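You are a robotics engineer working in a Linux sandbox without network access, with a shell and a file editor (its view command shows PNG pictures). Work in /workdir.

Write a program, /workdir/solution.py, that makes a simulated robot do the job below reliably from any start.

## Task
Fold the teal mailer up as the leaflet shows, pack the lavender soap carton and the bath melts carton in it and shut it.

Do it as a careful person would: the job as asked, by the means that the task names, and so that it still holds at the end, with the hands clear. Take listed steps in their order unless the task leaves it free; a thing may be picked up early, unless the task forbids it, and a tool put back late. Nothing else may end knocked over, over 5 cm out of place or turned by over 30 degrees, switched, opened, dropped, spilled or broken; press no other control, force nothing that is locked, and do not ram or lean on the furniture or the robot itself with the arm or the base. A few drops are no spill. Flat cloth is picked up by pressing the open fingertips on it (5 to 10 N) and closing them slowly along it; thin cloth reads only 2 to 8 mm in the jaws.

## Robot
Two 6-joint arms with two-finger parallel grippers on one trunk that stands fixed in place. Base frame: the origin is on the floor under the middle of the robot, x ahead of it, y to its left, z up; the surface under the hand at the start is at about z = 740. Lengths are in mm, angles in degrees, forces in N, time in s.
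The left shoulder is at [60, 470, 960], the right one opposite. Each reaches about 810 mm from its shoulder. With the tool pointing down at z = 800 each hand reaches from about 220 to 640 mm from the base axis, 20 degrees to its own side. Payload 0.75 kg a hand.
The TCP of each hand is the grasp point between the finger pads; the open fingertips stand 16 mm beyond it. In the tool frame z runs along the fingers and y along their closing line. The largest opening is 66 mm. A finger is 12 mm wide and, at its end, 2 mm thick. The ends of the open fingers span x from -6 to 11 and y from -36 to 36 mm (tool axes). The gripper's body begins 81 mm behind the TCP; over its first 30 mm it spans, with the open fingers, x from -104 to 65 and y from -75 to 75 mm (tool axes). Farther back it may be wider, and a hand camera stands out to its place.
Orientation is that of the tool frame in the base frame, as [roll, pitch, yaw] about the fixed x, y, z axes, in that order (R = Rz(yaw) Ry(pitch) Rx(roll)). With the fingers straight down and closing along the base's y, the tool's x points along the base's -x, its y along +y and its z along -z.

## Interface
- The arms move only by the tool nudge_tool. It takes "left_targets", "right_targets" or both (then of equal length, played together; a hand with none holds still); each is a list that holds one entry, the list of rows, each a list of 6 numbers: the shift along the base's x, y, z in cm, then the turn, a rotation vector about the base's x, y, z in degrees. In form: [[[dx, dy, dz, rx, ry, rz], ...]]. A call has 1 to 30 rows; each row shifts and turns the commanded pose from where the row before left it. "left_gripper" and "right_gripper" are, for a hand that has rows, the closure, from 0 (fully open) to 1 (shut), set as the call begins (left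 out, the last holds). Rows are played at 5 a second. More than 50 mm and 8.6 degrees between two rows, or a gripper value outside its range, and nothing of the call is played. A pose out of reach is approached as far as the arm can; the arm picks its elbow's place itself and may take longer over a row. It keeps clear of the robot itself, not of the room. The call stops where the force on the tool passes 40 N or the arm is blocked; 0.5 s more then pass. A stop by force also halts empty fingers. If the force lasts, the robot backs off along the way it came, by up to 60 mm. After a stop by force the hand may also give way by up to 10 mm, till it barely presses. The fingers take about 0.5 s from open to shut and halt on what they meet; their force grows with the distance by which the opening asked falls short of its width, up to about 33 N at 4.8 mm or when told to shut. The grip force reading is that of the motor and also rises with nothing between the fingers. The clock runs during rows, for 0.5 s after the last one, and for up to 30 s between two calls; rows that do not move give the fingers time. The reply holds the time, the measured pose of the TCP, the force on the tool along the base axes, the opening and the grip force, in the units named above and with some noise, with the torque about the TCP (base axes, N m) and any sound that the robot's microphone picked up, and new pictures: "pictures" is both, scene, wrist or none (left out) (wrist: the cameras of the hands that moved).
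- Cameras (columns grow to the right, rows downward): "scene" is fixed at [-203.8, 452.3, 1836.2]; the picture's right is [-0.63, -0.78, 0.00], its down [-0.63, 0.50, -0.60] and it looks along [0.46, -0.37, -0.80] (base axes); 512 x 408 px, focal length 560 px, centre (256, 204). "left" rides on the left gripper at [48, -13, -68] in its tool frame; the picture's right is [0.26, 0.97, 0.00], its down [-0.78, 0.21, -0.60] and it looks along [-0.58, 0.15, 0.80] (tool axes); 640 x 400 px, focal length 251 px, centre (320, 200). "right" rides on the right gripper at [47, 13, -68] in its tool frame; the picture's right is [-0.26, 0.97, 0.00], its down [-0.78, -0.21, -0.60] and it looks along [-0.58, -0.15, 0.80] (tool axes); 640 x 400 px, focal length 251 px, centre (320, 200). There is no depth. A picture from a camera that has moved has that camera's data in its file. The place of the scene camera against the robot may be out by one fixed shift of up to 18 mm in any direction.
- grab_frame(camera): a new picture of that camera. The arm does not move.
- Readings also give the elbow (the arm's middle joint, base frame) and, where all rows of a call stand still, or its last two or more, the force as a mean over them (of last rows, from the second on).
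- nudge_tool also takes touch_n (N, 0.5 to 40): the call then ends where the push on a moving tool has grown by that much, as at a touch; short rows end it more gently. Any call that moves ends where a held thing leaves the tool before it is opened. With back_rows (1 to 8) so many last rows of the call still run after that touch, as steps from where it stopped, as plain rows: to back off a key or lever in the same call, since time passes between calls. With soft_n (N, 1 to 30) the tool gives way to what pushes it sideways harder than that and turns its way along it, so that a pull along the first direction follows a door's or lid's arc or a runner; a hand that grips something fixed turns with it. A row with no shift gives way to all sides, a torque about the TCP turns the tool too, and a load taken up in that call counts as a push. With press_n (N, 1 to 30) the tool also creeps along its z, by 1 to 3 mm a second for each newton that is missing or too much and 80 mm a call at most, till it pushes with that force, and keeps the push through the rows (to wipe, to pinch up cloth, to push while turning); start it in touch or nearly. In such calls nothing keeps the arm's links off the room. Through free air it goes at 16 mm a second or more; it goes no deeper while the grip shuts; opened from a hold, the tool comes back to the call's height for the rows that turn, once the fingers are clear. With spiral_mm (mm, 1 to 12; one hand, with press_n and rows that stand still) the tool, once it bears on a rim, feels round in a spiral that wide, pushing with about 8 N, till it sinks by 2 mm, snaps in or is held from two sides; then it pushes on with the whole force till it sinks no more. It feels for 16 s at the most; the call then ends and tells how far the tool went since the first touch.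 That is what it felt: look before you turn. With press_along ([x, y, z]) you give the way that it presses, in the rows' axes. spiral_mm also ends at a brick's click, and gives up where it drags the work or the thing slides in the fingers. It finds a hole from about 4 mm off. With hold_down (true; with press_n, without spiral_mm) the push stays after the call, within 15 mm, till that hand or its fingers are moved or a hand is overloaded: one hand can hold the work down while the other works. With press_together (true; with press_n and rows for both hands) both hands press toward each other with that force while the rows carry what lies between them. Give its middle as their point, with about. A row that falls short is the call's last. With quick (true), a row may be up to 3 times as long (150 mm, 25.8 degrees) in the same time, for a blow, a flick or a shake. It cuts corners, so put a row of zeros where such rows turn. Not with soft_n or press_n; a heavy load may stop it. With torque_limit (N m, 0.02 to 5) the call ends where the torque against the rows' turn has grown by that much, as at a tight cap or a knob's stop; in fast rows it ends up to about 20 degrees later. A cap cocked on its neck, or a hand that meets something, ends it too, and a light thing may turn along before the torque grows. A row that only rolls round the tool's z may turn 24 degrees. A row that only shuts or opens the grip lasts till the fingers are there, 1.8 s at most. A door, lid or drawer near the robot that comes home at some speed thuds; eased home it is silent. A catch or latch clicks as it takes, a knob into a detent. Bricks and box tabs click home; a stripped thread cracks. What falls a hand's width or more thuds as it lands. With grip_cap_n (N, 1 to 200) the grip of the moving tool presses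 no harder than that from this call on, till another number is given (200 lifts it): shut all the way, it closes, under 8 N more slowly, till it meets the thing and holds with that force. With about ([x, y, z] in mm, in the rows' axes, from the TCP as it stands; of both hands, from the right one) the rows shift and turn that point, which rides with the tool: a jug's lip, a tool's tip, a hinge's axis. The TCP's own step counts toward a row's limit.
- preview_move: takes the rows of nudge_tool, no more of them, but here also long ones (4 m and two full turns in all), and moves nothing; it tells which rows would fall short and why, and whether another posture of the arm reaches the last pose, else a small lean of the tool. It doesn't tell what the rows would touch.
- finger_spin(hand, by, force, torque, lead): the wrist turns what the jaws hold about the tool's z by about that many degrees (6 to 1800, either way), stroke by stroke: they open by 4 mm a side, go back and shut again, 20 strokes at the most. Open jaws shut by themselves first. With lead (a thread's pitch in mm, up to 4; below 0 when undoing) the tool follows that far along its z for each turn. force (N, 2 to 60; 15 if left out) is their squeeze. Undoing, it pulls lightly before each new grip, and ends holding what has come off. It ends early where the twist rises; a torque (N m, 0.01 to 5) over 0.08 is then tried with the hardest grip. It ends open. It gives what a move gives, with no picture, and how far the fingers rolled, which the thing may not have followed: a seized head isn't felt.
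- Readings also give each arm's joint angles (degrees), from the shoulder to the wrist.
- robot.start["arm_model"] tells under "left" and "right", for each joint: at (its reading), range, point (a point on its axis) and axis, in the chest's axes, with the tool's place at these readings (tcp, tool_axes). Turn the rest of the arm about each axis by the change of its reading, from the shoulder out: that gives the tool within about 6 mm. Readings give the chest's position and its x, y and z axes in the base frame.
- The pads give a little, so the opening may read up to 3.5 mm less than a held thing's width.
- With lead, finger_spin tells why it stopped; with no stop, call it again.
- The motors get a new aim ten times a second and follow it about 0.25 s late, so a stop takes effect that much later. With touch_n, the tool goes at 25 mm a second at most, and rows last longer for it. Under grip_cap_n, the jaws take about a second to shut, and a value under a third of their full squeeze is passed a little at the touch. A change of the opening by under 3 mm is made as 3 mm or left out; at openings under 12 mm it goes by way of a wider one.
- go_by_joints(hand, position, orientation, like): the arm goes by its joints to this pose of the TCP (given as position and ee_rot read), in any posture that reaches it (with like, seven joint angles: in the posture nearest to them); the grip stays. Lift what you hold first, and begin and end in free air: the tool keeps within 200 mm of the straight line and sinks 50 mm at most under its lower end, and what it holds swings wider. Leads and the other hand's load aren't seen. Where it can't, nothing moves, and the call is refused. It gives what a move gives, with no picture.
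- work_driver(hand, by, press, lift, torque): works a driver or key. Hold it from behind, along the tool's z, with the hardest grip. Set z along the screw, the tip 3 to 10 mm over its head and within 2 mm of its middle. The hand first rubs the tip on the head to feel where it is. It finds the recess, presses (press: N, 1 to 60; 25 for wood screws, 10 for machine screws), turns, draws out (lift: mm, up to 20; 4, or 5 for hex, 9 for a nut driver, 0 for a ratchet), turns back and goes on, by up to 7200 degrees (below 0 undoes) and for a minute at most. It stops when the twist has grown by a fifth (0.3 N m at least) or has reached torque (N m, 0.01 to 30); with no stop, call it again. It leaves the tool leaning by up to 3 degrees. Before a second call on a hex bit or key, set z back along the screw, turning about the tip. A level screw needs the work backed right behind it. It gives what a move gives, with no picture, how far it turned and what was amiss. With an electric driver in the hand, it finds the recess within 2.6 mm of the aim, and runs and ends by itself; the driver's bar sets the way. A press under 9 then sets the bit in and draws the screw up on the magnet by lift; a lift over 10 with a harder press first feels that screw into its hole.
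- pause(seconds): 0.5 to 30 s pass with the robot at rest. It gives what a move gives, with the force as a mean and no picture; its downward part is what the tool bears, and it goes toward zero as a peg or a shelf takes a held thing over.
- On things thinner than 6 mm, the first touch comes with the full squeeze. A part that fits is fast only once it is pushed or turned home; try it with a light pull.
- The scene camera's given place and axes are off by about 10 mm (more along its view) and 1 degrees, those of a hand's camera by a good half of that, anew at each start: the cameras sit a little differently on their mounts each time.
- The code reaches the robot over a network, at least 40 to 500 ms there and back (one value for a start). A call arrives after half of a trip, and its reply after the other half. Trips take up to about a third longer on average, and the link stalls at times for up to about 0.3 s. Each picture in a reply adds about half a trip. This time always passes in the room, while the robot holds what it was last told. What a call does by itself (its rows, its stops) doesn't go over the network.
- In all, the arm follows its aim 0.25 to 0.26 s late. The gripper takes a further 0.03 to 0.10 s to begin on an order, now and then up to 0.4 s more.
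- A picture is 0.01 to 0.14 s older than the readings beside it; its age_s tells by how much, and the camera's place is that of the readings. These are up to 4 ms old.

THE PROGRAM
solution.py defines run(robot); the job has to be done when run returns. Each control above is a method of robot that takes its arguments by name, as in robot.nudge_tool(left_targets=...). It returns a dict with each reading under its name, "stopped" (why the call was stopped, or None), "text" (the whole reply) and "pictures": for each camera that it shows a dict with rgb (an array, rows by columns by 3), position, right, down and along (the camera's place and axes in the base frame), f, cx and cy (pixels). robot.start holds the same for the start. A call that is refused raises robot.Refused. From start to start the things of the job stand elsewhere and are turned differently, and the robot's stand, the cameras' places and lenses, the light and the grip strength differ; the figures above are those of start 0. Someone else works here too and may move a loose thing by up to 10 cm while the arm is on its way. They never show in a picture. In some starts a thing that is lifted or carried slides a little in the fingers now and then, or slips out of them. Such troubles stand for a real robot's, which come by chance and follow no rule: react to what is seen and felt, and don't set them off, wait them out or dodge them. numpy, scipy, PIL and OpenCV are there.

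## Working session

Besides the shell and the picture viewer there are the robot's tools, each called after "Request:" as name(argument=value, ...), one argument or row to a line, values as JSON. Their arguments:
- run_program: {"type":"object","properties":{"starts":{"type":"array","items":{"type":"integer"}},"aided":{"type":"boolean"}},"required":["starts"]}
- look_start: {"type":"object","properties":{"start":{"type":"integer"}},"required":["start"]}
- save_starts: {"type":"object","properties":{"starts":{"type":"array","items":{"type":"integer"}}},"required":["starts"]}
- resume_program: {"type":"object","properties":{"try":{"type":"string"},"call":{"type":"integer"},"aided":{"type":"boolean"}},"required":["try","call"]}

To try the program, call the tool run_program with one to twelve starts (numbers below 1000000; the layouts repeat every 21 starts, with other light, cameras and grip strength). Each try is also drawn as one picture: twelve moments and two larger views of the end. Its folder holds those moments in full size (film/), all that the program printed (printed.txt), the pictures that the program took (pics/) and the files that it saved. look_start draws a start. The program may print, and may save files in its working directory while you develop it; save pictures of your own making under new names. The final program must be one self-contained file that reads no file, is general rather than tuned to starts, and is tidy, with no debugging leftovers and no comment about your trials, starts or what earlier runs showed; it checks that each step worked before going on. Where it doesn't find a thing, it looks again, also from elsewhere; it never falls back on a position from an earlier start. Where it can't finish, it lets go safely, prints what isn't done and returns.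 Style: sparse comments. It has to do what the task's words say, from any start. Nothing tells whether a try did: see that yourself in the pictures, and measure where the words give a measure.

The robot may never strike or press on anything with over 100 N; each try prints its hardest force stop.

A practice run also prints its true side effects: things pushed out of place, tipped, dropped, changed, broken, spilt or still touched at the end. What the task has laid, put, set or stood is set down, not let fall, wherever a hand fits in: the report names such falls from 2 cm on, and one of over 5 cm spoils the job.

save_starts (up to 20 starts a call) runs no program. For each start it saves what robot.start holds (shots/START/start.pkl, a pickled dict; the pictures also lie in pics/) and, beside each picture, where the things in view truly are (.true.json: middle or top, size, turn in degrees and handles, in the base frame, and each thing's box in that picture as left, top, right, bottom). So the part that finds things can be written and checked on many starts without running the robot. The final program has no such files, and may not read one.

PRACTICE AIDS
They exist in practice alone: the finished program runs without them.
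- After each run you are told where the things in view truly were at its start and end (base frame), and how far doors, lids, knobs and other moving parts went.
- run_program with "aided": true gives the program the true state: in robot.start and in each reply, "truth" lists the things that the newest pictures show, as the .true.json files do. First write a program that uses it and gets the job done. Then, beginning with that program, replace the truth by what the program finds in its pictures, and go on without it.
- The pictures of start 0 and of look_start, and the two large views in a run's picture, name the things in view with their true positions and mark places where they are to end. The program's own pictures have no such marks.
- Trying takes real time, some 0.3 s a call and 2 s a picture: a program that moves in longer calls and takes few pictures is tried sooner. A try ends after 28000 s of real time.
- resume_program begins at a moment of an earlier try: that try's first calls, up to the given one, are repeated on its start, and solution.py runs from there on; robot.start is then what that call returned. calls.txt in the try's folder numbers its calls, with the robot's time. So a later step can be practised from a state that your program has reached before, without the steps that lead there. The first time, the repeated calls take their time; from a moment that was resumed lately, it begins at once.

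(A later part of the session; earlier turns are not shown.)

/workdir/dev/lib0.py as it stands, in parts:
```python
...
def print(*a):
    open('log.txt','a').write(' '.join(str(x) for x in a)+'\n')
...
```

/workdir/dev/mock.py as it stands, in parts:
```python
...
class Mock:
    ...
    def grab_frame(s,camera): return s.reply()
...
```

View /workdir/runs/090_start102/film.png

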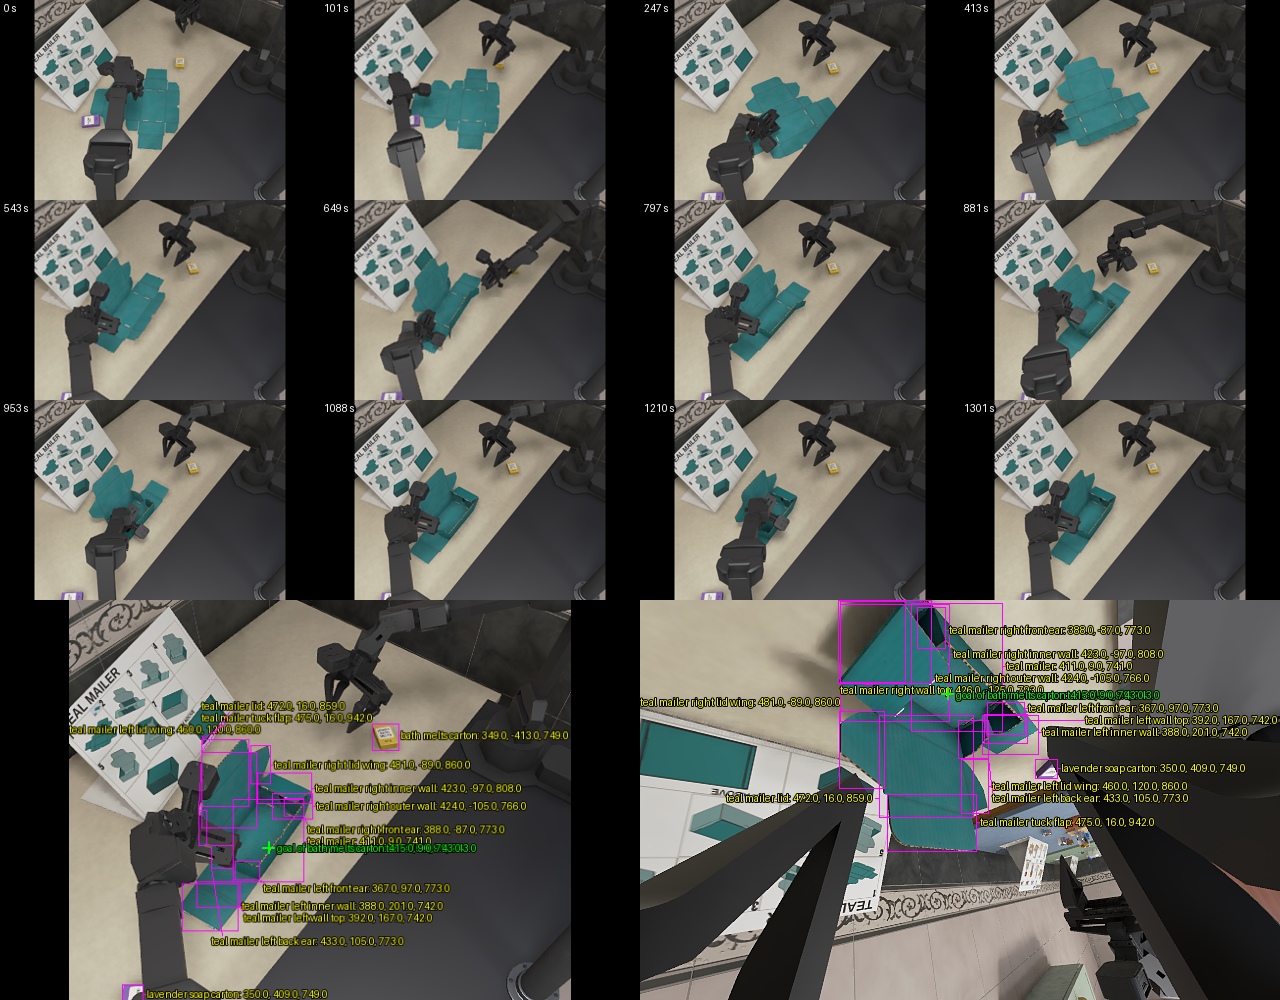

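```bash
cd /workdir && ls runs/090_start102 && ls runs/090_start102/pics | tail -5 && wc -l runs/090_start102/calls.txt && sed -n '395,640p' runs/090_start102/calls.txt | cut -c1-110 | grep -v grab_frame | awk 'NR%1==0' | head -60; cat dev/plan.py; ls dev
```

```text
calls.txt
film
film.png
pics
printed.txt
solution.py
680_left.png
681_right.json
681_right.png
682_scene.json
682_scene.png
640 runs/090_start102/calls.txt
395 811.9 s nudge_tool
396 813.5 s nudge_tool
397 815.4 s nudge_tool
401 824.2 s nudge_tool
402 828.7 s nudge_tool
403 832.4 s nudge_tool
404 839.2 s pause
405 841.9 s nudge_tool
406 848.7 s nudge_tool
407 854.4 s nudge_tool
408 858.8 s nudge_tool
409 865.7 s pause
410 868.3 s nudge_tool
411 870.1 s nudge_tool
412 874.2 s nudge_tool
413 876.6 s nudge_tool
414 879.9 s nudge_tool
418 886.7 s nudge_tool
419 891.9 s nudge_tool
423 900.1 s nudge_tool
425 902.1 s nudge_tool
426 903.3 s nudge_tool
427 904.4 s nudge_tool
428 905.4 s nudge_tool
429 906.5 s nudge_tool
430 908.1 s nudge_tool
431 909.8 s nudge_tool
435 915.8 s nudge_tool
436 917.3 s nudge_tool
437 919.3 s nudge_tool
438 925.2 s nudge_tool
439 927.0 s nudge_tool
440 928.2 s nudge_tool
441 929.2 s nudge_tool
442 930.9 s nudge_tool
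443 932.5 s nudge_tool
444 933.5 s nudge_tool
445 936.8 s nudge_tool
446 941.6 s pause
447 944.8 s nudge_tool
448 946.3 s nudge_tool
449 951.1 s nudge_tool
453 957.8 s nudge_tool
454 958.8 s nudge_tool
455 959.8 s nudge_tool
456 961.5 s nudge_tool
457 962.7 s nudge_tool
458 963.9 s nudge_tool
459 965.4 s nudge_tool
460 966.8 s nudge_tool
461 968.2 s nudge_tool
462 970.1 s pause
463 973.1 s nudge_tool
464 976.6 s nudge_tool
468 985.0 s nudge_tool
469 987.2 s nudge_tool
470 990.1 s nudge_tool
471 997.0 s nudge_tool
472 1000.5 s nudge_tool
473 1003.0 s nudge_tool
# plan.py [last=TEXT] TRY:CALL[:FIRST[:CK[:FOLDS]]] ...   builds solution.py for fresh starts and for these resumes
import sys,glob,pickle,base64,ast
src=''.join(open(f).read() for f in sorted(glob.glob('/workdir/src/*.py'))+['/workdir/dev/dbg.py']); plans={}; last=''
for a in sys.argv[1:]:
    if a.startswith('last='): last=a[5:]; continue
    if a.startswith('extra='): src+=open(a[6:]).read(); continue
    t,call,first,ck,folds=(a.split(':',4)+['']*3)[:5]
    time=[float(l.split()[1]) for l in open(f'/workdir/runs/{t}/calls.txt') if l.split()[0]==call][0]
    d=open(f'/workdir/runs/{ck or t+"/"+call}.ck','rb').read()
    plans[time]=dict(STATE=base64.b64encode(d),FIRST=first or '>'+pickle.loads(d)['v']['task'],AT=int(call) if ck else None,FOLDS=eval(folds or '{}'))
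    print(t,call,time,plans[time]['FIRST'])
src+=f'\nLAST={last!r}\nPLANS={plans!r}\n'; ast.parse(src); open('/workdir/solution.py','w').write(src)
b.sh
dbg.py
dry.py
dry2.py
e10.py
e11.py
e12.py
e13.py
e14.py
e15.py
e16.py
e17.py
e18.py
e19.py
e2.py
e20.py
e21.py
e22.py
e23.py
e24.py
e25.py
e26.py
e27.py
e28.py
e29.py
e3.py
e30.py
e31.py
e32.py
e33.py
e34.py
e35.py
e36.py
e37.py
e38.py
e39.py
e4.py
e40.py
e41.py
e42.py
e5.py
e6.py
e7.py
e8.py
e9.py
final.py
flatfit.py
kin.py
last.sh
lib0.py
load.py
mk.sh
mk2.sh
mock.py
mont.py
mv.py
mv2.py
plan.py
shots.py
sum.sh
t_cal.py
t_cm.py
t_find.py
t_ik.py
t_kind.py
t_loc.py
t_look.py
t_sel.py
t_tip.py
t_track.py
v_shot.py
x_stick.py
```

```bash
cd /workdir && cp solution.py tmp/final_090.py && cat dev/dbg.py && python3 dev/plan.py 'last=roll the right side wall' && sed -n '473,640p' runs/090_start102/calls.txt | awk '{printf "%s:%s:%s ", $1,$2,substr($4,1,1)}'
```

```text
import pickle, traceback
np.set_printoptions(precision=1,suppress=True,linewidth=200)
LOG=[]
def log(*a):
    open('log.txt','a').write(' '.join(str(x) for x in a)+'\n')
_take=Body.take
KNOWN=('time','stops so far','left_','right_','chest','left joints','right joints')
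def take(self,reply):
    _take(self,reply)
    self.n=getattr(self,'n',-1)+1
    self.T={x['name'].replace('teal mailer ',''):x for x in reply.get('truth',[])}
    extra=[l for l in reply['text'].split('\n') if not l.startswith(KNOWN)]
    if extra and "grown" not in reply["text"]: log('   !',self.n,' / '.join(extra)[:260])
    return reply
Body.take=take
_move=Body.move
def move(self,*a,**k):
    _move(self,*a,**k)
    LOG.append({h:dict(q=r.q,aim=r.aim,told=r.told,push=r.push,slack=r.slack,bias=r.bias,F=r.force,T=self.reply[h+'_torque'],moved=h in k) for h,r in self.arms.items()})
Body.move=move
def short(n): return ''.join(w[0] for w in n.split()).upper()
def show(b,tag,*hands):
    ALL=not hands
    m=b.T.get('teal mailer',{})
    s=' '.join(f"{h[0]}:e{ints(b.arms[h].pose()[0]-b.arms[h].pose(b.arms[h].aim)[0])} F{ints(b.arms[h].force)}" for h in hands)
    log(f"#{b.n} {b.reply['time']:.0f}s {tag} {s} |",ints(m.get('centre',[])[:2]),m.get('yaw'),m.get('tilt') or '',' '.join(f"{short(n)}={x["now"]:.0f}" for n,x in sorted(b.T.items()) if 'now' in x and abs(x['now'])>1.5 and (ALL or abs(x['now']-b.__dict__.setdefault('shown',{}).get(n,0))>1.5)),b.robot.contacts() if type(b.robot).__name__=='Mock' else '')
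    b.__dict__.setdefault('shown',{}).update({n:x['now'] for n,x in b.T.items() if 'now' in x and abs(x['now']-b.__dict__.get('shown',{}).get(n,0))>1.5})
def tool(hand,tilt,az,roll):
    """fingers lean by tilt toward the azimuth az (deg, mirrored for left); roll 0: camera side faces back to the shoulder"""
    s=SIDE[hand]
    return rot(Z,-s*az)@rot(Y,-tilt)@rot(Z,s*roll)@np.diag([-1.,1,-1])
def run(robot):
    try: main(robot)
    except SystemExit: pass
    except Exception as e:
        log('EXC',repr(e),*[f'{f.name}:{f.lineno}' for f in traceback.extract_tb(e.__traceback__)][1:])
        if type(robot).__name__=='Mock': robot.draw('fail',az=270); robot.draw('fail',az=180)
    pickle.dump(LOG,open('moves.pkl','wb'))
CAL15={'left':([-0.3,-0.1,0.1,1.4,-1.2,-0.2],[-2.8,1.5,-0.7]),'right':([0.9,-0.1,0,-2.9,-0.7,2.1],[-2.9,2.7,-0.3])}
def peek(b,*cams):
    for c in cams: r=b.robot.grab_frame(camera=c); b.n+=1; b.T.update({x['name'].replace('teal mailer ',''):x for x in r.get('truth',[])})
def truth_frame(b):
    m=b.T['teal mailer']; c=vec(m['centre'][0],m['centre'][1],TABLE); R=rot(Z,m['yaw'])
    return (lambda u,v,w=0:c+R@vec(u,v,w)),R
import base64
def checkpoint(b,name,**v):
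    x=b.job.box; v['box']=x.x,x.y,x.yaw,x.folds
    pickle.dump(dict(t=b.reply['time'],n=b.n,arms={h:a.__dict__ for h,a in b.arms.items()},v=v),open(name+'.ck','wb')); log('CHECKPOINT',name,b.n,b.reply['time'])
def restore(robot):
    d=pickle.loads(base64.b64decode(STATE)); b=Body(robot); b.n=d['n']
    for h in HANDS: b.arms[h].__dict__.update(d['arms'][h])
    return b,d['v']
def touch(b,h,p,point=TIP,f=4):
    a=b.arms[h]
    b.move(**{h:Way(p+12*Z,point=point)},step=8); b.settle(h,within=1)
    b.move(**{h:Way(p+5*Z,point=point)},step=3)
    f0=a.force[2]; z=a.pose(point=point)[0][2]; out=[]
    for k in np.arange(3.5,-12,-1.5):
        b.move(**{h:Way(p+k*Z,point=point)})
        z1=a.pose(point=point)[0][2]; out.append(f'{k:.0f}:{z1-p[2]:.1f}/{a.force[2]-f0:.0f}')
        if a.force[2]-f0>f and z-z1<.75: break
        z=z1
    log('touch',h,*out,a.pose(point=point)[0]-p)
    return a.pose(point=point)[0]
NAMES_={'front':'front wall','back':'back wall','lid':'lid','tuck':'tuck flap'}
for h in HANDS: NAMES_.update({f'{h} outer':f'{h} outer wall',f'{h} top':f'{h} wall top',f'{h} inner':f'{h} inner wall',f'{h} front ear':f'{h} front ear',f'{h} back ear':f'{h} back ear',f'{h} wing':f'{h} lid wing'})
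def truth_box(b):
    m=b.T['teal mailer']
    return Mailer(m['centre'][0],m['centre'][1],m['yaw'],{k:b.T[n]['now'] for k,n in NAMES_.items() if n in b.T})

def ints(v): return ','.join(str(int(round(x))) for x in v)
def snap(b,tag='',*cams,**k):
    if type(b.robot).__name__=='Mock': b.robot.draw(tag,**k)
    else: peek(b,*cams)
def begin(robot):
    b=Body(robot)
    for h in HANDS:
        a=b.arms[h]; a.offset,a.shift=map(np.array,CAL15[h])
        b.sync(h,a.solve(vec(340,250*SIDE[h],900),tool(h,10,60,0),vec(40,10,100,0,60,0))[0])
    peek(b,'scene'); return b
def wait(b,t): b.take(b.robot.pause(seconds=t))
SHOTS=[]; COUNT={'left':0,'right':0,'scene':0}
def view(self,camera):
    r=self.robot.grab_frame(camera=camera); b=self.body; b.n+=1; COUNT[camera]+=1
    b.T.update({x['name'].replace('teal mailer ',''):x for x in r.get('truth',[])})
    v=self.sight.view(r['pictures'][camera],self.arms.get(camera))
    v.rec=dict(cam=camera,k=COUNT[camera],pic={k:x for k,x in r['pictures'][camera].items() if k!='rgb'},sum=int(r['pictures'][camera]['rgb'].sum()),q=v.arm and v.arm.q,push=v.arm and v.arm.push)
    return v
Job.view=view
def peek(b,*cams):
    for c in cams: b.job.view(c)
def snap(*a,**k): pass
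def job(robot):
    for t,g in globals().get('PLANS',{}).items():
        if abs(robot.start['time']-t)<0.2: globals().update(g)
    if 'STATE' in globals():
        for h in HANDS: robot.start.setdefault('pictures',{}).setdefault(h,dict(position=[0,0,0],right=X,down=Y,along=Z))
    j=Job(robot); b=j.body; b.job=j
    if 'STATE' in globals():
        d=pickle.loads(base64.b64decode(STATE)); b.n=d['n']
        for h in HANDS: b.arms[h].__dict__.update({k:x for k,x in d['arms'][h].items() if k not in('offset','shift','mount')})
        j.sight.errors[:]=d['v']['errors']; j.sight.certainty=d['v']['certainty']; j.box=Mailer(*d['v']['box']); j.gauge=d['v']['gauge']; j.folds=dict(d['v'].get('folds') or j.box.folds)
        j.cartons={h:Carton(n,sz,lavender if 'lav' in n else yellow) for h,(n,sz,*_) in d['v']['cartons'].items()}
        for h,c in j.cartons.items(): c.x,c.y,c.yaw,c.inside=d['v']['cartons'][h][2:]
        j.goods=tuple(j.cartons.values())
        b.ckn=b.n
        if globals().get('AT'):
            b.n=AT; b.take(robot.start); b.n=AT; j.folds.update(FOLDS); j.box=j.box.folded(FOLDS)
            for a in b.arms.values(): a.adrift,a.aim,a.push=True,a.q,np.zeros(3)
            j.let_go(); j.locate()
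    return j,b
def checkpoint(b,name):
    if b.n==getattr(b,'ckn',None) or (name in globals().get('SKIP',())): return
    b.ckn=b.n; task=name; name=str(b.n)
    j=b.job; x=j.box; v=dict(task=task,folds=j.folds,box=(x.x,x.y,x.yaw,x.folds),errors=j.sight.errors,certainty=j.sight.certainty,gauge=getattr(j,'gauge',None),cartons={h:(c.name,c.size,c.x,c.y,c.yaw,c.inside) for h,c in j.cartons.items()})
    pickle.dump(dict(t=b.reply['time'],n=b.n,arms={h:a.__dict__ for h,a in b.arms.items()},v=v),open(name+'.ck','wb')); log('CK',name)
    if globals().get('LAST') and LAST in task: raise SystemExit
def set_gauge(j):
    t=truth_box(j.body); j.gauge=(t.at(0,0),j.box.at(0,0),wrap(j.box.yaw-t.yaw)); log('gauge',j.box.state()[:3]-t.state()[:3],j.sight.errors)
def gauged(j):
    t=truth_box(j.body); a,b,d=j.gauge; p=b+rot(Z,d)@(t.at(0,0)-a)
    return Mailer(p[0],p[1],t.yaw+d,{**j.box.folds,**{k:t.folds[k] for k,n in NAMES_.items() if n in j.body.T}})
def record(self,box,folds,views):
    aided='teal mailer' in self.body.T
    if aided and getattr(self,'gauge',None) is None: set_gauge(self)
    t=gauged(self) if aided else box
    seen=[k for k,n in NAMES_.items() if n in self.body.T]
    SHOTS.append(dict(views=[v.rec for v in views],truth=t.state(),seen=seen,errors=self.sight.errors.copy(),certainty=self.sight.certainty,camera={h:a.camera for h,a in self.arms.items()},last=self.box.folded(self.folds).state(),fit=box.state(),tag=self.task,n=self.body.n,folds=folds))
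    pickle.dump(SHOTS,open('shots.pkl','wb'))
    d=box.state()-t.state()
    log('   loc',len(SHOTS)-1,d[:3] if aided else ints(box.state()[:3]),round(overlap([v for v in views if not v.pressed],box)/1000),'mis',ints(100*v.misfit(box,[c for c in self.goods if c.inside]) for v in views if not v.pressed),' '.join(f'{short(n)}={box.folds[n]:.0f}'+(f'({t.folds[n]:.0f})' if n in seen else '') for n in CREASES if n in folds or abs(box.folds[n]-self.folds.get(n,0))>5 or (n in seen and abs(box.folds[n]-t.folds[n])>9)))

def cheat(j,floor,folds):
    if type(j.robot).__name__=='Mock': j.robot.set_folds(folds)
    return floor

CARTONS={'left':'lavender soap carton','right':'bath melts carton'}
def truth_carton(b,h):
    c=b.T[CARTONS[h]]; return c['centre'][0],c['centre'][1],c['yaw'],(52,76,19) if h=='left' else (46,70,18)

_achieve=Job.achieve
def achieve(self,task,*a,**k):
    if globals().get('FIRST') and not getattr(self,'begun',False):
        if FIRST.startswith('>'):
            self.begun=FIRST[1:] in task; return
        if FIRST not in task: return
        self.begun=True
    _achieve(self,task,*a,**k)
Job.achieve=achieve
def main(robot):
    j,b=job(robot); j.do(); log('ALL DONE')
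473:1003.0:n 474:1004.5:n 475:1005.7:n 476:1007.0:n 477:1008.0:n 478:1009.3:n 479:1010.4:n 480:1011.7:n 481:1013.0:n 482:1014.2:n 483:1015.3:n 484:1016.8:n 485:1018.5:n 486:1019.5:n 487:1021.0:n 488:1022.5:p 489:1024.2:n 490:1025.6:n 491:1027.1:n 492:1029.1:n 493:1030.4:n 494:1032.0:n 495:1033.6:p 496:1035.7:n 497:1037.1:n 498:1038.7:n 499:1041.5:n 500:1042.8:n 501:1044.2:n 502:1045.7:p 503:1048.0:n 504:1049.4:n 505:1051.5:n 506:1053.8:n 507:1055.0:n 508:1057.1:n 509:1060.8:n 510:1062.0:n 511:1063.1:n 512:1064.1:n 513:1065.2:n 514:1066.8:n 515:1068.6:n 516:1072.5:n 517:1076.6:n 518:1077.7:g 519:1082.5:n 520:1083.6:g 521:1086.8:n 522:1087.3:g 523:1087.8:g 524:1088.3:g 525:1095.6:n 526:1095.9:g 527:1097.6:n 528:1098.8:n 529:1099.8:n 530:1101.5:n 531:1103.1:n 532:1103.4:g 533:1103.9:g 534:1104.4:g 535:1110.7:n 536:1112.3:n 537:1114.9:n 538:1121.8:n 539:1124.2:n 540:1126.0:n 541:1127.5:n 542:1129.1:n 543:1130.6:n 544:1131.6:n 545:1133.0:n 546:1134.3:n 547:1135.6:n 548:1137.1:n 549:1138.7:n 550:1140.2:n 551:1141.7:n 552:1143.2:p 553:1144.9:n 554:1146.3:n 555:1147.7:n 556:1149.3:n 557:1151.0:n 558:1152.7:n 559:1154.2:p 560:1156.3:n 561:1157.7:n 562:1159.4:n 563:1162.2:n 564:1163.4:n 565:1164.8:n 566:1166.4:p 567:1168.6:n 568:1170.0:n 569:1172.1:n 570:1174.0:n 571:1175.2:n 572:1177.2:n 573:1180.9:n 574:1182.2:n 575:1183.3:n 576:1184.3:n 577:1186.0:n 578:1187.9:n 579:1191.7:n 580:1195.8:n 581:1200.4:n 582:1202.8:n 583:1203.2:g 584:1203.7:g 585:1204.2:g 586:1209.3:n 587:1209.7:g 588:1211.2:n 589:1212.5:n 590:1214.2:n 591:1215.8:n 592:1216.1:g 593:1216.7:g 594:1217.2:g 595:1222.7:n 596:1224.5:n 597:1226.1:n 598:1227.7:n 599:1229.2:n 600:1230.7:n 601:1232.0:n 602:1233.2:n 603:1234.4:n 604:1236.0:n 605:1237.5:n 606:1239.1:n 607:1240.6:n 608:1242.1:p 609:1243.8:n 610:1245.2:n 611:1246.6:n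 612:1247.7:n 613:1248.9:n 614:1250.5:n 615:1252.1:p 616:1254.2:n 617:1255.7:n 618:1257.4:n 619:1258.9:n 620:1260.2:n 621:1261.6:n 622:1263.2:p 623:1265.4:n 624:1266.9:n 625:1269.0:n 626:1271.7:n 627:1273.0:n 628:1275.0:n 629:1278.7:n 630:1279.9:n 631:1280.9:n 632:1282.6:n 633:1284.4:n 634:1288.3:n 635:1292.3:n 636:1297.0:n 637:1299.6:n 638:1300.0:g 639:1300.6:g 640:1301.1:g 
```

Request:
run_program(
  starts=[102],
  aided=true,
)

```text
start 102: the program ran to its end; ended at 1066 s after 508 calls; force stops 0; side effects: none; picture: runs/091_start102/film.png
truly, at the start (base frame, mm): teal mailer middle [372.0, -116.0, 741.0], turned -57.0 degrees; lavender soap carton middle [537.0, 125.0, 749.0], turned -45.0 degrees; teal mailer inside top [375.0, -114.0, 743.0], turned -57.0 degrees; bath melts carton middle [421.0, -406.0, 749.0], turned -148.0 degrees; teal mailer left back ear middle [382.0, 27.0, 741.0], turned to 0.0 degrees (shut 90.0, open 0.0); teal mailer left wall top middle [285.0, 18.0, 741.0], turned to 0.0 degrees (shut 90.0, open 0.0); teal mailer left inner wall middle [266.0, 47.0, 741.0], turned to 0.0 degrees (shut 90.0, open 0.0); teal mailer left outer wall middle [304.0, -11.0, 741.0], turned to -0.0 degrees (shut 90.0, open 0.0); teal mailer left lid wing middle [461.0, 67.0, 741.0], turned to 0.0 degrees (shut 90.0, open 0.0); teal mailer back wall middle [446.0, -68.0, 741.0], turned to -0.0 degrees (shut 90.0, open 0.0); teal mailer right inner wall middle [477.0, -279.0, 741.0], turned to 0.0 degrees (shut 90.0, open 0.0); teal mailer right front ear middle [361.0, -260.0, 741.0], turned to -0.0 degrees (shut 90.0, open 0.0); teal mailer left front ear middle [236.0, -67.0, 741.0], turned to -0.0 degrees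 (shut 90.0, open 0.0); teal mailer right wall top middle [459.0, -250.0, 741.0], turned to 0.0 degrees (shut 90.0, open 0.0); teal mailer lid middle [518.0, -21.0, 741.0], turned to -0.0 degrees (shut 90.0, open 0.0); teal mailer right outer wall middle [440.0, -221.0, 741.0], turned to -0.0 degrees (shut 90.0, open 0.0)
truly, at the end (base frame, mm): teal mailer middle [405.0, 3.0, 741.0], turned -88.0 degrees; lavender soap carton middle [348.0, 411.0, 749.0], turned 129.0 degrees; teal mailer inside top [409.0, 3.0, 743.0], turned -88.0 degrees; bath melts carton middle [346.0, -411.0, 749.0], turned -129.0 degrees; teal mailer left lid wing middle [458.0, 110.0, 860.0], turned to 0.0 degrees (shut 90.0, open 0.0); teal mailer right lid wing middle [466.0, -100.0, 860.0], turned to 0.1 degrees (shut 90.0, open 0.0); teal mailer tuck flap middle [461.0, 5.0, 942.0], turned to 0.7 degrees (shut 90.0, open 0.0); teal mailer right wall top middle [408.0, -88.0, 804.0], turned to 93.8 degrees (shut 90.0, open 0.0); teal mailer left front ear middle [369.0, 94.0, 772.0], turned to 82.6 degrees (shut 90.0, open 0.0); teal mailer lid middle [462.0, 5.0, 859.0], turned to 1.2 degrees (shut 90.0, open 0.0); teal mailer right outer wall middle [409.0, -91.0, 773.0], turned to 89.6 degrees (shut 90.0, open 0.0); teal mailer right inner wall middle [408.0, -84.0, 773.0], turned to 85.6 degrees (shut 90.0, open 0.0); teal mailer left back ear middle [433.0, 96.0, 772.0], turned to 83.5 degrees (shut 90.0, open 0.0); teal mailer left inner wall middle [397.0, 196.0, 742.0], turned to 0.1 degrees (shut 90.0, open 0.0); teal mailer left wall top middle [399.0, 162.0, 742.0], turned to -0.1 degrees (shut 90.0, open 0.0); teal mailer left outer wall middle [400.0, 127.0, 742.0], turned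 to 0.1 degrees (shut 90.0, open 0.0)
truly, parts that move: teal mailer left back ear turns from 90 (shut) to 0 (open) degrees: 0 at the start, -39.3 to 142.6 on the way, 83.5 at the end; teal mailer left wall top turns from 90 (shut) to 0 (open) degrees: 0 at the start, -0.1 to 0.7 on the way, -0.1 at the end; teal mailer left inner wall turns from 90 (shut) to 0 (open) degrees: 0 at the start, 0 to 0.1 on the way, 0.1 at the end; teal mailer left outer wall turns from 90 (shut) to 0 (open) degrees: -0 at the start, -0 to 1.4 on the way, 0.1 at the end; teal mailer left lid wing turns from 90 (shut) to 0 (open) degrees: 0 at the start, 0 to 0 on the way, 0 at the end; teal mailer back wall turns from 90 (shut) to 0 (open) degrees: -0 at the start, -0 to 151 on the way, 89.1 at the end; teal mailer right inner wall turns from 90 (shut) to 0 (open) degrees: 0 at the start, 0 to 100.9 on the way, 85.6 at the end; teal mailer right front ear turns from 90 (shut) to 0 (open) degrees: -0 at the start, -29.7 to 142.5 on the way, 89.5 at the end
```

```bash
cd /workdir && cat > dev/peek.py <<'E'
def run(robot):
    print(' / '.join(l for l in robot.start['text'].split('\n') if l.startswith(('right_position','right_ee','right_force','right_gripper_w','left_position','left_force','heard'))))
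    T={}
    for c in ('right','left','scene'):
        T.update({x['name'].replace('teal mailer ',''):x for x in robot.grab_frame(camera=c).get('truth',[])})
    m=T.get('teal mailer',{})
    print(m.get('centre'),m.get('yaw'),m.get('tilt'),{n:x['now'] for n,x in T.items() if 'now' in x})
E
cp dev/peek.py solution.py; sed -n '/fold the right ears/,$p' runs/091_start102/log.txt | cut -c1-200 | tail -70
```

```text
#416 884s == fold the right ears in  | 405,1 -89.0  LBE=84 LFE=83 RBE=84 RFE=84 
CK 416
   loc 23 [ 0.8  0.4 -0.2] 39 mis 1,1 F=91(79)
#428 909s nudge r:e-5,2,-4 F-5,-3,-1 | 406,2 -88.0  FW=92 
   edge felt 1.1
#436 931s pried 44 slip 0.8 floor 0.3 r:e0,-1,-2 F-5,-11,6 | 407,2 -87.0  FW=89 RIW=35 RWT=11 
   loc 24 [ 0.8 -0.2  0.3] 39 mis 2,1 RT=4(1) RI=12
#446 950s low r:e1,0,1 F-1,0,1 | 407,2 -87.0  RIW=16 
#447 952s up r:e-1,0,0 F-3,-2,2 | 407,2 -87.0   
#448 953s up r:e1,-2,-2 F3,1,-4 | 407,2 -87.0  RIW=18 ROW=8 
#449 955s up r:e1,-2,-2 F2,0,-3 | 407,2 -87.0  RIW=20 ROW=23 RWT=4 
#450 956s up r:e1,-4,-2 F1,-1,-3 | 407,2 -87.0  ROW=42 
#451 958s up r:e1,-2,-1 F1,-1,-2 | 407,2 -87.0  FW=87 RFE=86 ROW=64 
#452 959s up r:e0,0,1 F-2,-2,0 | 407,2 -87.0  RBE=88 RFE=89 ROW=86 
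#454 964s let go r:e0,1,-1 F1,0,1 | 407,2 -87.0  RBE=84 RFE=84 RIW=17 
   loc 25 [ 0.4 -0.   0.3] 38 mis 2,1 RO=43(44)
#460 980s nudge r:e-3,-1,-1 F5,2,0 | 407,2 -87.0  BW=92 RBE=88 
#464 995s over r:e-1,2,2 F-3,-3,1 | 407,2 -87.0  BW=89 RFE=87 RIW=19 ROW=73 RWT=3 
#465 996s over r:e-1,1,0 F-2,-5,2 | 407,2 -87.0  RBE=90 RFE=90 ROW=90 RWT=6 
#466 998s over r:e-1,0,0 F-2,-8,4 | 407,2 -87.0  RIW=29 RWT=14 
#467 999s over r:e-1,0,-1 F0,-4,6 | 407,2 -87.0  RIW=32 RWT=44 
#468 1000s over r:e-1,-1,-4 F-2,-1,6 | 407,2 -87.0  RIW=30 RWT=72 
#469 1001s roll 108 w29.4 r:e0,-5,-3 F-3,-2,8 | 407,2 -87.0  ROW=88 RWT=97 
#470 1003s roll 122 w26.8 r:e1,-4,-2 F-3,-2,8 | 407,2 -87.0  RIW=34 
#471 1004s roll 134 w31.0 r:e3,-2,1 F-3,-2,4 | 407,2 -87.0   
#472 1005s roll 143 w37.2 r:e3,-1,2 F-2,-2,4 | 407,2 -87.0  RIW=44 
#473 1007s roll 150 w37.2 r:e2,1,2 F-2,-2,3 | 407,2 -87.0  RIW=50 
#474 1008s shut w27.1 r:e3,0,4 F-3,-4,4 | 407,2 -87.0  RIW=61 
#475 1009s shut w20.0 r:e3,2,3 F0,-4,1 | 407,2 -87.0  RIW=83 RWT=84 
#478 1014s pinched w15.8 r:e-1,2,-2 F3,3,-6 | 405,1 -88.0  RIW=98 RWT=74 
#479 1015s drawn w15.8 r:e0,3,2 F0,0,12 | 405,1 -88.0   
#480 1017s drawn w16.7 r:e0,3,5 F-1,-1,15 | 405,1 -88.0   
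   ! 482 stopped in row 1 (right hand): the held thing left the tool; the commanded pose is now the measured one
#483 1020s loose w12.0 r:e0,1,4 F-1,0,1 | 405,2 -88.0  RIW=100 RWT=79 
   ! 485 heard: click, click
#486 1025s pinched w8.8 r:e0,0,-1 F0,0,0 | 405,1 -88.0  ROW=90 RWT=81 
#487 1027s drawn w9.1 r:e0,0,3 F0,-1,19 | 405,1 -88.0   
#488 1028s drawn w9.4 r:e0,0,4 F-2,-1,20 | 405,1 -88.0   
#490 1031s loose w11.8 r:e0,0,2 F-1,-1,1 | 405,1 -88.0  RIW=99 
#499 1047s seated 2 r:e0,-1,-1 F2,0,16 | 405,1 -88.0  RIW=86 RWT=95 
   loc 26 [ 1.  -0.7  0.6] 58 mis 2,2,0 RO=90(90) RT=90(94) RI=90(86)
#508 1064s == roll the right side wall  | 405,3 -88.0  LBE=84 LFE=83 RBE=90 RFE=90 RIW=86 ROW=90 RWT=94 
CK 508
```

Request:
resume_program(
  try="090_start102",
  call=473,
  aided=true,
)

```text
start 102: the program ran to its end; ended at 1005 s after 3 calls; force stops 0; side effects: gift box is still touched; gift box right inner is still touched; picture: runs/092_start102/film.png
truly, at the start (base frame, mm): teal mailer middle [372.0, -116.0, 741.0], turned -57.0 degrees; lavender soap carton middle [537.0, 125.0, 749.0], turned -45.0 degrees; teal mailer inside top [375.0, -114.0, 743.0], turned -57.0 degrees; bath melts carton middle [421.0, -406.0, 749.0], turned -148.0 degrees; teal mailer left back ear middle [382.0, 27.0, 741.0], turned to 0.0 degrees (shut 90.0, open 0.0); teal mailer left wall top middle [285.0, 18.0, 741.0], turned to 0.0 degrees (shut 90.0, open 0.0); teal mailer left inner wall middle [266.0, 47.0, 741.0], turned to 0.0 degrees (shut 90.0, open 0.0); teal mailer left outer wall middle [304.0, -11.0, 741.0], turned to -0.0 degrees (shut 90.0, open 0.0); teal mailer left lid wing middle [461.0, 67.0, 741.0], turned to 0.0 degrees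 (shut 90.0, open 0.0); teal mailer back wall middle [446.0, -68.0, 741.0], turned to -0.0 degrees (shut 90.0, open 0.0); teal mailer right inner wall middle [477.0, -279.0, 741.0], turned to 0.0 degrees (shut 90.0, open 0.0); teal mailer right front ear middle [361.0, -260.0, 741.0], turned to -0.0 degrees (shut 90.0, open 0.0); teal mailer left front ear middle [236.0, -67.0, 741.0], turned to -0.0 degrees (shut 90.0, open 0.0); teal mailer right wall top middle [459.0, -250.0, 741.0], turned to 0.0 degrees (shut 90.0, open 0.0); teal mailer lid middle [518.0, -21.0, 741.0], turned to -0.0 degrees (shut 90.0, open 0.0); teal mailer right outer wall middle [440.0, -221.0, 741.0], turned to -0.0 degrees (shut 90.0, open 0.0)
truly, at the end (base frame, mm): teal mailer middle [407.0, 6.0, 741.0], turned -86.0 degrees; lavender soap carton middle [350.0, 409.0, 749.0], turned -50.0 degrees; teal mailer inside top [411.0, 6.0, 743.0], turned -86.0 degrees; bath melts carton middle [349.0, -413.0, 749.0], turned -130.0 degrees; teal mailer right inner wall middle [414.0, -109.0, 838.0], turned to 22.7 degrees (shut 90.0, open 0.0); teal mailer right wall top middle [414.0, -111.0, 804.0], turned to 4.4 degrees (shut 90.0, open 0.0); teal mailer left front ear middle [367.0, 97.0, 773.0], turned to 82.6 degrees (shut 90.0, open 0.0); teal mailer front wall middle [348.0, 2.0, 773.0], turned to 86.0 degrees (shut 90.0, open 0.0); teal mailer left back ear middle [440.0, 101.0, 776.0], turned to 83.1 degrees (shut 90.0, open 0.0); teal mailer right front ear middle [379.0, -87.0, 773.0], turned to 86.5 degrees (shut 90.0, open 0.0); teal mailer right outer wall middle [413.0, -99.0, 771.0], turned to 68.7 degrees (shut 90.0, open 0.0); teal mailer left outer wall middle [399.0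, 131.0, 742.0], turned to 0.4 degrees (shut 90.0, open 0.0); teal mailer back wall middle [470.0, 10.0, 772.0], turned to 77.5 degrees (shut 90.0, open 0.0); teal mailer right back ear middle [451.0, -84.0, 776.0], turned to 83.2 degrees (shut 90.0, open 0.0); teal mailer right lid wing middle [491.0, -94.0, 858.0], turned to 8.3 degrees (shut 90.0, open 0.0); teal mailer lid middle [488.0, 11.0, 857.0], turned to 0.6 degrees (shut 90.0, open 0.0)
truly, parts that move: teal mailer left back ear turns from 90 (shut) to 0 (open) degrees: 0 at the start, -51.6 to 142.1 on the way, 83.1 at the end; teal mailer left wall top turns from 90 (shut) to 0 (open) degrees: 0 at the start, -0.1 to 0.4 on the way, -0.1 at the end; teal mailer left inner wall turns from 90 (shut) to 0 (open) degrees: 0 at the start, 0 to 0.1 on the way, 0.1 at the end; teal mailer left outer wall turns from 90 (shut) to 0 (open) degrees: -0 at the start, -0 to 1.8 on the way, 0.4 at the end; teal mailer left lid wing turns from 90 (shut) to 0 (open) degrees: 0 at the start, 0 to 0 on the way, 0 at the end; teal mailer back wall turns from 90 (shut) to 0 (open) degrees: -0 at the start, -0 to 154.5 on the way, 77.5 at the end; teal mailer right inner wall turns from 90 (shut) to 0 (open) degrees: 0 at the start, 0 to 35.8 on the way, 22.7 at the end; teal mailer right front ear turns from 90 (shut) to 0 (open) degrees: -0 at the start, -46 to 141.5 on the way, 86.5 at the end
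left_position: [391.2, 55.4, 759.1] / left_force: [0.2, 0.7, 17.1] / right_position: [394.0, -157.8, 823.3] / right_ee_rot: [-160.4, -2.5, -6.8] / right_force: [-1.7, -3.2, 1.3] / right_gripper_width: 43.6
[407.0, 6.0, 741.0] -86.0 0 {'right inner wall': 22.7, 'right wall top': 4.4, 'left front ear': 82.6, 'front wall': 86.0, 'left back ear': 83.1, 'right front ear': 86.5, 'right outer wall': 68.6, 'left outer wall': 0.4, 'back wall': 77.5, 'right back ear': 83.2, 'left wall top': -0.1, 'right lid wing': 8.3, 'lid': 0.6}
```

Request:
resume_program(
  try="090_start102",
  call=488,
  aided=true,
)

```text
start 102: the program ran to its end; ended at 1024 s after 3 calls; force stops 0; side effects: gift box is still touched; gift box right side is still touched; gift box right inner is still touched; picture: runs/093_start102/film.png
truly, at the start (base frame, mm): teal mailer middle [372.0, -116.0, 741.0], turned -57.0 degrees; lavender soap carton middle [537.0, 125.0, 749.0], turned -45.0 degrees; teal mailer inside top [375.0, -114.0, 743.0], turned -57.0 degrees; bath melts carton middle [421.0, -406.0, 749.0], turned -148.0 degrees; teal mailer left back ear middle [382.0, 27.0, 741.0], turned to 0.0 degrees (shut 90.0, open 0.0); teal mailer left wall top middle [285.0, 18.0, 741.0], turned to 0.0 degrees (shut 90.0, open 0.0); teal mailer left inner wall middle [266.0, 47.0, 741.0], turned to 0.0 degrees (shut 90.0, open 0.0); teal mailer left outer wall middle [304.0, -11.0, 741.0], turned to -0.0 degrees (shut 90.0, open 0.0); teal mailer left lid wing middle [461.0, 67.0, 741.0], turned to 0.0 degrees (shut 90.0, open 0.0); teal mailer back wall middle [446.0, -68.0, 741.0], turned to -0.0 degrees (shut 90.0, open 0.0); teal mailer right inner wall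 middle [477.0, -279.0, 741.0], turned to 0.0 degrees (shut 90.0, open 0.0); teal mailer right front ear middle [361.0, -260.0, 741.0], turned to -0.0 degrees (shut 90.0, open 0.0); teal mailer left front ear middle [236.0, -67.0, 741.0], turned to -0.0 degrees (shut 90.0, open 0.0); teal mailer right wall top middle [459.0, -250.0, 741.0], turned to 0.0 degrees (shut 90.0, open 0.0); teal mailer lid middle [518.0, -21.0, 741.0], turned to -0.0 degrees (shut 90.0, open 0.0); teal mailer right outer wall middle [440.0, -221.0, 741.0], turned to -0.0 degrees (shut 90.0, open 0.0)
truly, at the end (base frame, mm): teal mailer middle [406.0, 4.0, 741.0], turned -87.0 degrees; lavender soap carton middle [350.0, 409.0, 749.0], turned -50.0 degrees; teal mailer inside top [410.0, 4.0, 743.0], turned -87.0 degrees; bath melts carton middle [349.0, -413.0, 749.0], turned -130.0 degrees; teal mailer right front ear middle [377.0, -88.0, 773.0], turned to 90.0 degrees (shut 90.0, open 0.0); teal mailer right inner wall middle [410.0, -83.0, 777.0], turned to 119.1 degrees (shut 90.0, open 0.0); teal mailer right outer wall middle [411.0, -89.0, 773.0], turned to 90.4 degrees (shut 90.0, open 0.0); teal mailer right wall top middle [410.0, -86.0, 806.0], turned to 60.5 degrees (shut 90.0, open 0.0); teal mailer left front ear middle [367.0, 95.0, 773.0], turned to 82.6 degrees (shut 90.0, open 0.0); teal mailer right back ear middle [447.0, -84.0, 775.0], turned to 90.0 degrees (shut 90.0, open 0.0); teal mailer left back ear middle [437.0, 98.0, 775.0], turned to 83.1 degrees (shut 90.0, open 0.0); teal mailer front wall middle [347.0, 0.0, 773.0], turned to 85.7 degrees (shut 90.0, open 0.0); teal mailer left outer wall middle [399.0, 128.0, 742.0], turned to 0.3 degrees (shut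 90.0, open 0.0); teal mailer back wall middle [467.0, 7.0, 773.0], turned to 81.2 degrees (shut 90.0, open 0.0); teal mailer right lid wing middle [482.0, -98.0, 859.0], turned to 8.3 degrees (shut 90.0, open 0.0); teal mailer lid middle [480.0, 7.0, 858.0], turned to 0.5 degrees (shut 90.0, open 0.0)
truly, parts that move: teal mailer left back ear turns from 90 (shut) to 0 (open) degrees: 0 at the start, 0 to 83.1 on the way, 83.1 at the end; teal mailer left wall top turns from 90 (shut) to 0 (open) degrees: 0 at the start, 0 to 0 on the way, 0 at the end; teal mailer left inner wall turns from 90 (shut) to 0 (open) degrees: 0 at the start, 0 to 0 on the way, 0 at the end; teal mailer left outer wall turns from 90 (shut) to 0 (open) degrees: -0 at the start, -0 to 0.4 on the way, 0.3 at the end; teal mailer left lid wing turns from 90 (shut) to 0 (open) degrees: 0 at the start, 0 to 0 on the way, 0 at the end; teal mailer back wall turns from 90 (shut) to 0 (open) degrees: -0 at the start, -0 to 81.2 on the way, 81.2 at the end; teal mailer right inner wall turns from 90 (shut) to 0 (open) degrees: 0 at the start, 0 to 119.5 on the way, 119.1 at the end; teal mailer right front ear turns from 90 (shut) to 0 (open) degrees: -0 at the start, -0 to 95.8 on the way, 90 at the end
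left_position: [390.8, 53.6, 759.0] / left_force: [1.5, 0.5, 18.7] / right_position: [388.1, -90.0, 777.2] / right_ee_rot: [177.8, -6.1, 2.1] / right_force: [-2.0, -1.4, 2.8] / right_gripper_width: 8.8
[406.0, 4.0, 741.0] -87.0 0 {'right front ear': 90.0, 'right inner wall': 119.1, 'right outer wall': 90.4, 'right wall top': 60.4, 'left front ear': 82.6, 'right back ear': 90.0, 'left back ear': 83.1, 'front wall': 85.7, 'left outer wall': 0.3, 'back wall': 81.2, 'right lid wing': 8.3, 'lid': 0.5}
```

Request:
resume_program(
  try="090_start102",
  call=504,
  aided=true,
)

```text
start 102: the program ran to its end; ended at 1051 s after 3 calls; force stops 0; side effects: gift box is still touched; gift box right side is still touched; gift box right inner is still touched; picture: runs/094_start102/film.png
truly, at the start (base frame, mm): teal mailer middle [372.0, -116.0, 741.0], turned -57.0 degrees; lavender soap carton middle [537.0, 125.0, 749.0], turned -45.0 degrees; teal mailer inside top [375.0, -114.0, 743.0], turned -57.0 degrees; bath melts carton middle [421.0, -406.0, 749.0], turned -148.0 degrees; teal mailer left back ear middle [382.0, 27.0, 741.0], turned to 0.0 degrees (shut 90.0, open 0.0); teal mailer left wall top middle [285.0, 18.0, 741.0], turned to 0.0 degrees (shut 90.0, open 0.0); teal mailer left inner wall middle [266.0, 47.0, 741.0], turned to 0.0 degrees (shut 90.0, open 0.0); teal mailer left outer wall middle [304.0, -11.0, 741.0], turned to -0.0 degrees (shut 90.0, open 0.0); teal mailer left lid wing middle [461.0, 67.0, 741.0], turned to 0.0 degrees (shut 90.0, open 0.0); teal mailer back wall middle [446.0, -68.0, 741.0], turned to -0.0 degrees (shut 90.0, open 0.0); teal mailer right inner wall middle [477.0, -279.0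, 741.0], turned to 0.0 degrees (shut 90.0, open 0.0); teal mailer right front ear middle [361.0, -260.0, 741.0], turned to -0.0 degrees (shut 90.0, open 0.0); teal mailer left front ear middle [236.0, -67.0, 741.0], turned to -0.0 degrees (shut 90.0, open 0.0); teal mailer right wall top middle [459.0, -250.0, 741.0], turned to 0.0 degrees (shut 90.0, open 0.0); teal mailer lid middle [518.0, -21.0, 741.0], turned to -0.0 degrees (shut 90.0, open 0.0); teal mailer right outer wall middle [440.0, -221.0, 741.0], turned to -0.0 degrees (shut 90.0, open 0.0)
truly, at the end (base frame, mm): teal mailer middle [406.0, 3.0, 741.0], turned -87.0 degrees; lavender soap carton middle [350.0, 409.0, 749.0], turned -50.0 degrees; teal mailer inside top [410.0, 4.0, 743.0], turned -87.0 degrees; bath melts carton middle [349.0, -413.0, 749.0], turned -130.0 degrees; teal mailer right front ear middle [377.0, -88.0, 773.0], turned to 89.8 degrees (shut 90.0, open 0.0); teal mailer right outer wall middle [411.0, -89.0, 773.0], turned to 90.3 degrees (shut 90.0, open 0.0); teal mailer right inner wall middle [411.0, -83.0, 776.0], turned to 115.0 degrees (shut 90.0, open 0.0); teal mailer right wall top middle [411.0, -86.0, 806.0], turned to 64.8 degrees (shut 90.0, open 0.0); teal mailer left front ear middle [367.0, 95.0, 773.0], turned to 82.6 degrees (shut 90.0, open 0.0); teal mailer right back ear middle [447.0, -84.0, 775.0], turned to 89.9 degrees (shut 90.0, open 0.0); teal mailer left back ear middle [437.0, 98.0, 775.0], turned to 83.1 degrees (shut 90.0, open 0.0); teal mailer front wall middle [347.0, 0.0, 773.0], turned to 85.8 degrees (shut 90.0, open 0.0); teal mailer left outer wall middle [399.0, 128.0, 742.0], turned to 0.3 degrees (shut 90.0, open 0.0); teal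 mailer back wall middle [467.0, 7.0, 773.0], turned to 81.9 degrees (shut 90.0, open 0.0); teal mailer right lid wing middle [481.0, -98.0, 859.0], turned to 8.3 degrees (shut 90.0, open 0.0); teal mailer lid middle [478.0, 7.0, 858.0], turned to 0.5 degrees (shut 90.0, open 0.0)
truly, parts that move: teal mailer left back ear turns from 90 (shut) to 0 (open) degrees: 0 at the start, 0 to 83.1 on the way, 83.1 at the end; teal mailer left wall top turns from 90 (shut) to 0 (open) degrees: 0 at the start, 0 to 0 on the way, 0 at the end; teal mailer left inner wall turns from 90 (shut) to 0 (open) degrees: 0 at the start, 0 to 0 on the way, 0 at the end; teal mailer left outer wall turns from 90 (shut) to 0 (open) degrees: -0 at the start, -0 to 0.3 on the way, 0.3 at the end; teal mailer left lid wing turns from 90 (shut) to 0 (open) degrees: 0 at the start, 0 to 0 on the way, 0 at the end; teal mailer back wall turns from 90 (shut) to 0 (open) degrees: -0 at the start, -0 to 81.9 on the way, 81.9 at the end; teal mailer right inner wall turns from 90 (shut) to 0 (open) degrees: 0 at the start, 0 to 120.2 on the way, 115 at the end; teal mailer right front ear turns from 90 (shut) to 0 (open) degrees: -0 at the start, -0 to 90 on the way, 89.8 at the end
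left_position: [391.0, 53.6, 758.8] / left_force: [2.2, -1.0, 16.4] / right_position: [390.6, -89.8, 774.1] / right_ee_rot: [178.4, -6.5, 1.7] / right_force: [-5.8, -5.6, 30.4] / right_gripper_width: 8.6
[406.0, 3.0, 741.0] -87.0 0 {'right front ear': 89.8, 'right outer wall': 90.3, 'right inner wall': 115.4, 'right wall top': 64.5, 'left front ear': 82.6, 'right back ear': 89.9, 'left back ear': 83.1, 'front wall': 85.8, 'left outer wall': 0.3, 'back wall': 81.9, 'right lid wing': 8.3, 'lid': 0.5}
```

Request:
resume_program(
  try="090_start102",
  call=514,
  aided=true,
)

```text
start 102: the program ran to its end; ended at 1068 s after 3 calls; force stops 0; side effects: gift box is still touched; gift box right inner is still touched; picture: runs/095_start102/film.png
truly, at the start (base frame, mm): teal mailer middle [372.0, -116.0, 741.0], turned -57.0 degrees; lavender soap carton middle [537.0, 125.0, 749.0], turned -45.0 degrees; teal mailer inside top [375.0, -114.0, 743.0], turned -57.0 degrees; bath melts carton middle [421.0, -406.0, 749.0], turned -148.0 degrees; teal mailer left back ear middle [382.0, 27.0, 741.0], turned to 0.0 degrees (shut 90.0, open 0.0); teal mailer left wall top middle [285.0, 18.0, 741.0], turned to 0.0 degrees (shut 90.0, open 0.0); teal mailer left inner wall middle [266.0, 47.0, 741.0], turned to 0.0 degrees (shut 90.0, open 0.0); teal mailer left outer wall middle [304.0, -11.0, 741.0], turned to -0.0 degrees (shut 90.0, open 0.0); teal mailer left lid wing middle [461.0, 67.0, 741.0], turned to 0.0 degrees (shut 90.0, open 0.0); teal mailer back wall middle [446.0, -68.0, 741.0], turned to -0.0 degrees (shut 90.0, open 0.0); teal mailer right inner wall middle [477.0, -279.0, 741.0], turned to 0.0 degrees (shut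 90.0, open 0.0); teal mailer right front ear middle [361.0, -260.0, 741.0], turned to -0.0 degrees (shut 90.0, open 0.0); teal mailer left front ear middle [236.0, -67.0, 741.0], turned to -0.0 degrees (shut 90.0, open 0.0); teal mailer right wall top middle [459.0, -250.0, 741.0], turned to 0.0 degrees (shut 90.0, open 0.0); teal mailer lid middle [518.0, -21.0, 741.0], turned to -0.0 degrees (shut 90.0, open 0.0); teal mailer right outer wall middle [440.0, -221.0, 741.0], turned to -0.0 degrees (shut 90.0, open 0.0)
truly, at the end (base frame, mm): teal mailer middle [406.0, 3.0, 741.0], turned -87.0 degrees; lavender soap carton middle [350.0, 409.0, 749.0], turned -50.0 degrees; teal mailer inside top [410.0, 4.0, 743.0], turned -87.0 degrees; bath melts carton middle [349.0, -413.0, 749.0], turned -130.0 degrees; teal mailer right inner wall middle [412.0, -101.0, 803.0], turned to 78.8 degrees (shut 90.0, open 0.0); teal mailer left front ear middle [367.0, 95.0, 773.0], turned to 82.6 degrees (shut 90.0, open 0.0); teal mailer right front ear middle [377.0, -91.0, 773.0], turned to 83.2 degrees (shut 90.0, open 0.0); teal mailer right wall top middle [413.0, -131.0, 793.0], turned to 38.8 degrees (shut 90.0, open 0.0); teal mailer left back ear middle [437.0, 98.0, 775.0], turned to 83.1 degrees (shut 90.0, open 0.0); teal mailer right outer wall middle [412.0, -110.0, 766.0], turned to 49.5 degrees (shut 90.0, open 0.0); teal mailer front wall middle [347.0, 0.0, 773.0], turned to 85.8 degrees (shut 90.0, open 0.0); teal mailer right back ear middle [447.0, -88.0, 775.0], turned to 81.3 degrees (shut 90.0, open 0.0); teal mailer left outer wall middle [399.0, 128.0, 742.0], turned to 0.3 degrees (shut 90.0, open 0.0); teal mailer back wall middle [467.0, 7.0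, 773.0], turned to 82.3 degrees (shut 90.0, open 0.0); teal mailer right lid wing middle [480.0, -98.0, 859.0], turned to 8.3 degrees (shut 90.0, open 0.0); teal mailer lid middle [478.0, 7.0, 858.0], turned to 0.5 degrees (shut 90.0, open 0.0)
truly, parts that move: teal mailer left back ear turns from 90 (shut) to 0 (open) degrees: 0 at the start, 0 to 83.1 on the way, 83.1 at the end; teal mailer left wall top turns from 90 (shut) to 0 (open) degrees: 0 at the start, 0 to 0 on the way, 0 at the end; teal mailer left inner wall turns from 90 (shut) to 0 (open) degrees: 0 at the start, 0 to 0 on the way, 0 at the end; teal mailer left outer wall turns from 90 (shut) to 0 (open) degrees: -0 at the start, -0 to 0.3 on the way, 0.3 at the end; teal mailer left lid wing turns from 90 (shut) to 0 (open) degrees: 0 at the start, 0 to 0 on the way, 0 at the end; teal mailer back wall turns from 90 (shut) to 0 (open) degrees: -0 at the start, -0 to 82.3 on the way, 82.3 at the end; teal mailer right inner wall turns from 90 (shut) to 0 (open) degrees: 0 at the start, 0 to 116.9 on the way, 78.8 at the end; teal mailer right front ear turns from 90 (shut) to 0 (open) degrees: -0 at the start, -0 to 89.9 on the way, 83.2 at the end
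left_position: [390.7, 53.5, 759.0] / left_force: [2.0, -0.4, 16.7] / right_position: [390.9, -87.8, 824.9] / right_ee_rot: [-168.1, -7.4, -64.5] / right_force: [-0.3, -1.6, 7.1] / right_gripper_width: 0.0
[406.0, 3.0, 741.0] -87.0 0 {'right inner wall': 78.7, 'left front ear': 82.6, 'right front ear': 83.2, 'right wall top': 38.8, 'left back ear': 83.1, 'right outer wall': 49.5, 'front wall': 85.8, 'right back ear': 81.3, 'left outer wall': 0.3, 'back wall': 82.2, 'right lid wing': 8.3, 'lid': 0.5}
```

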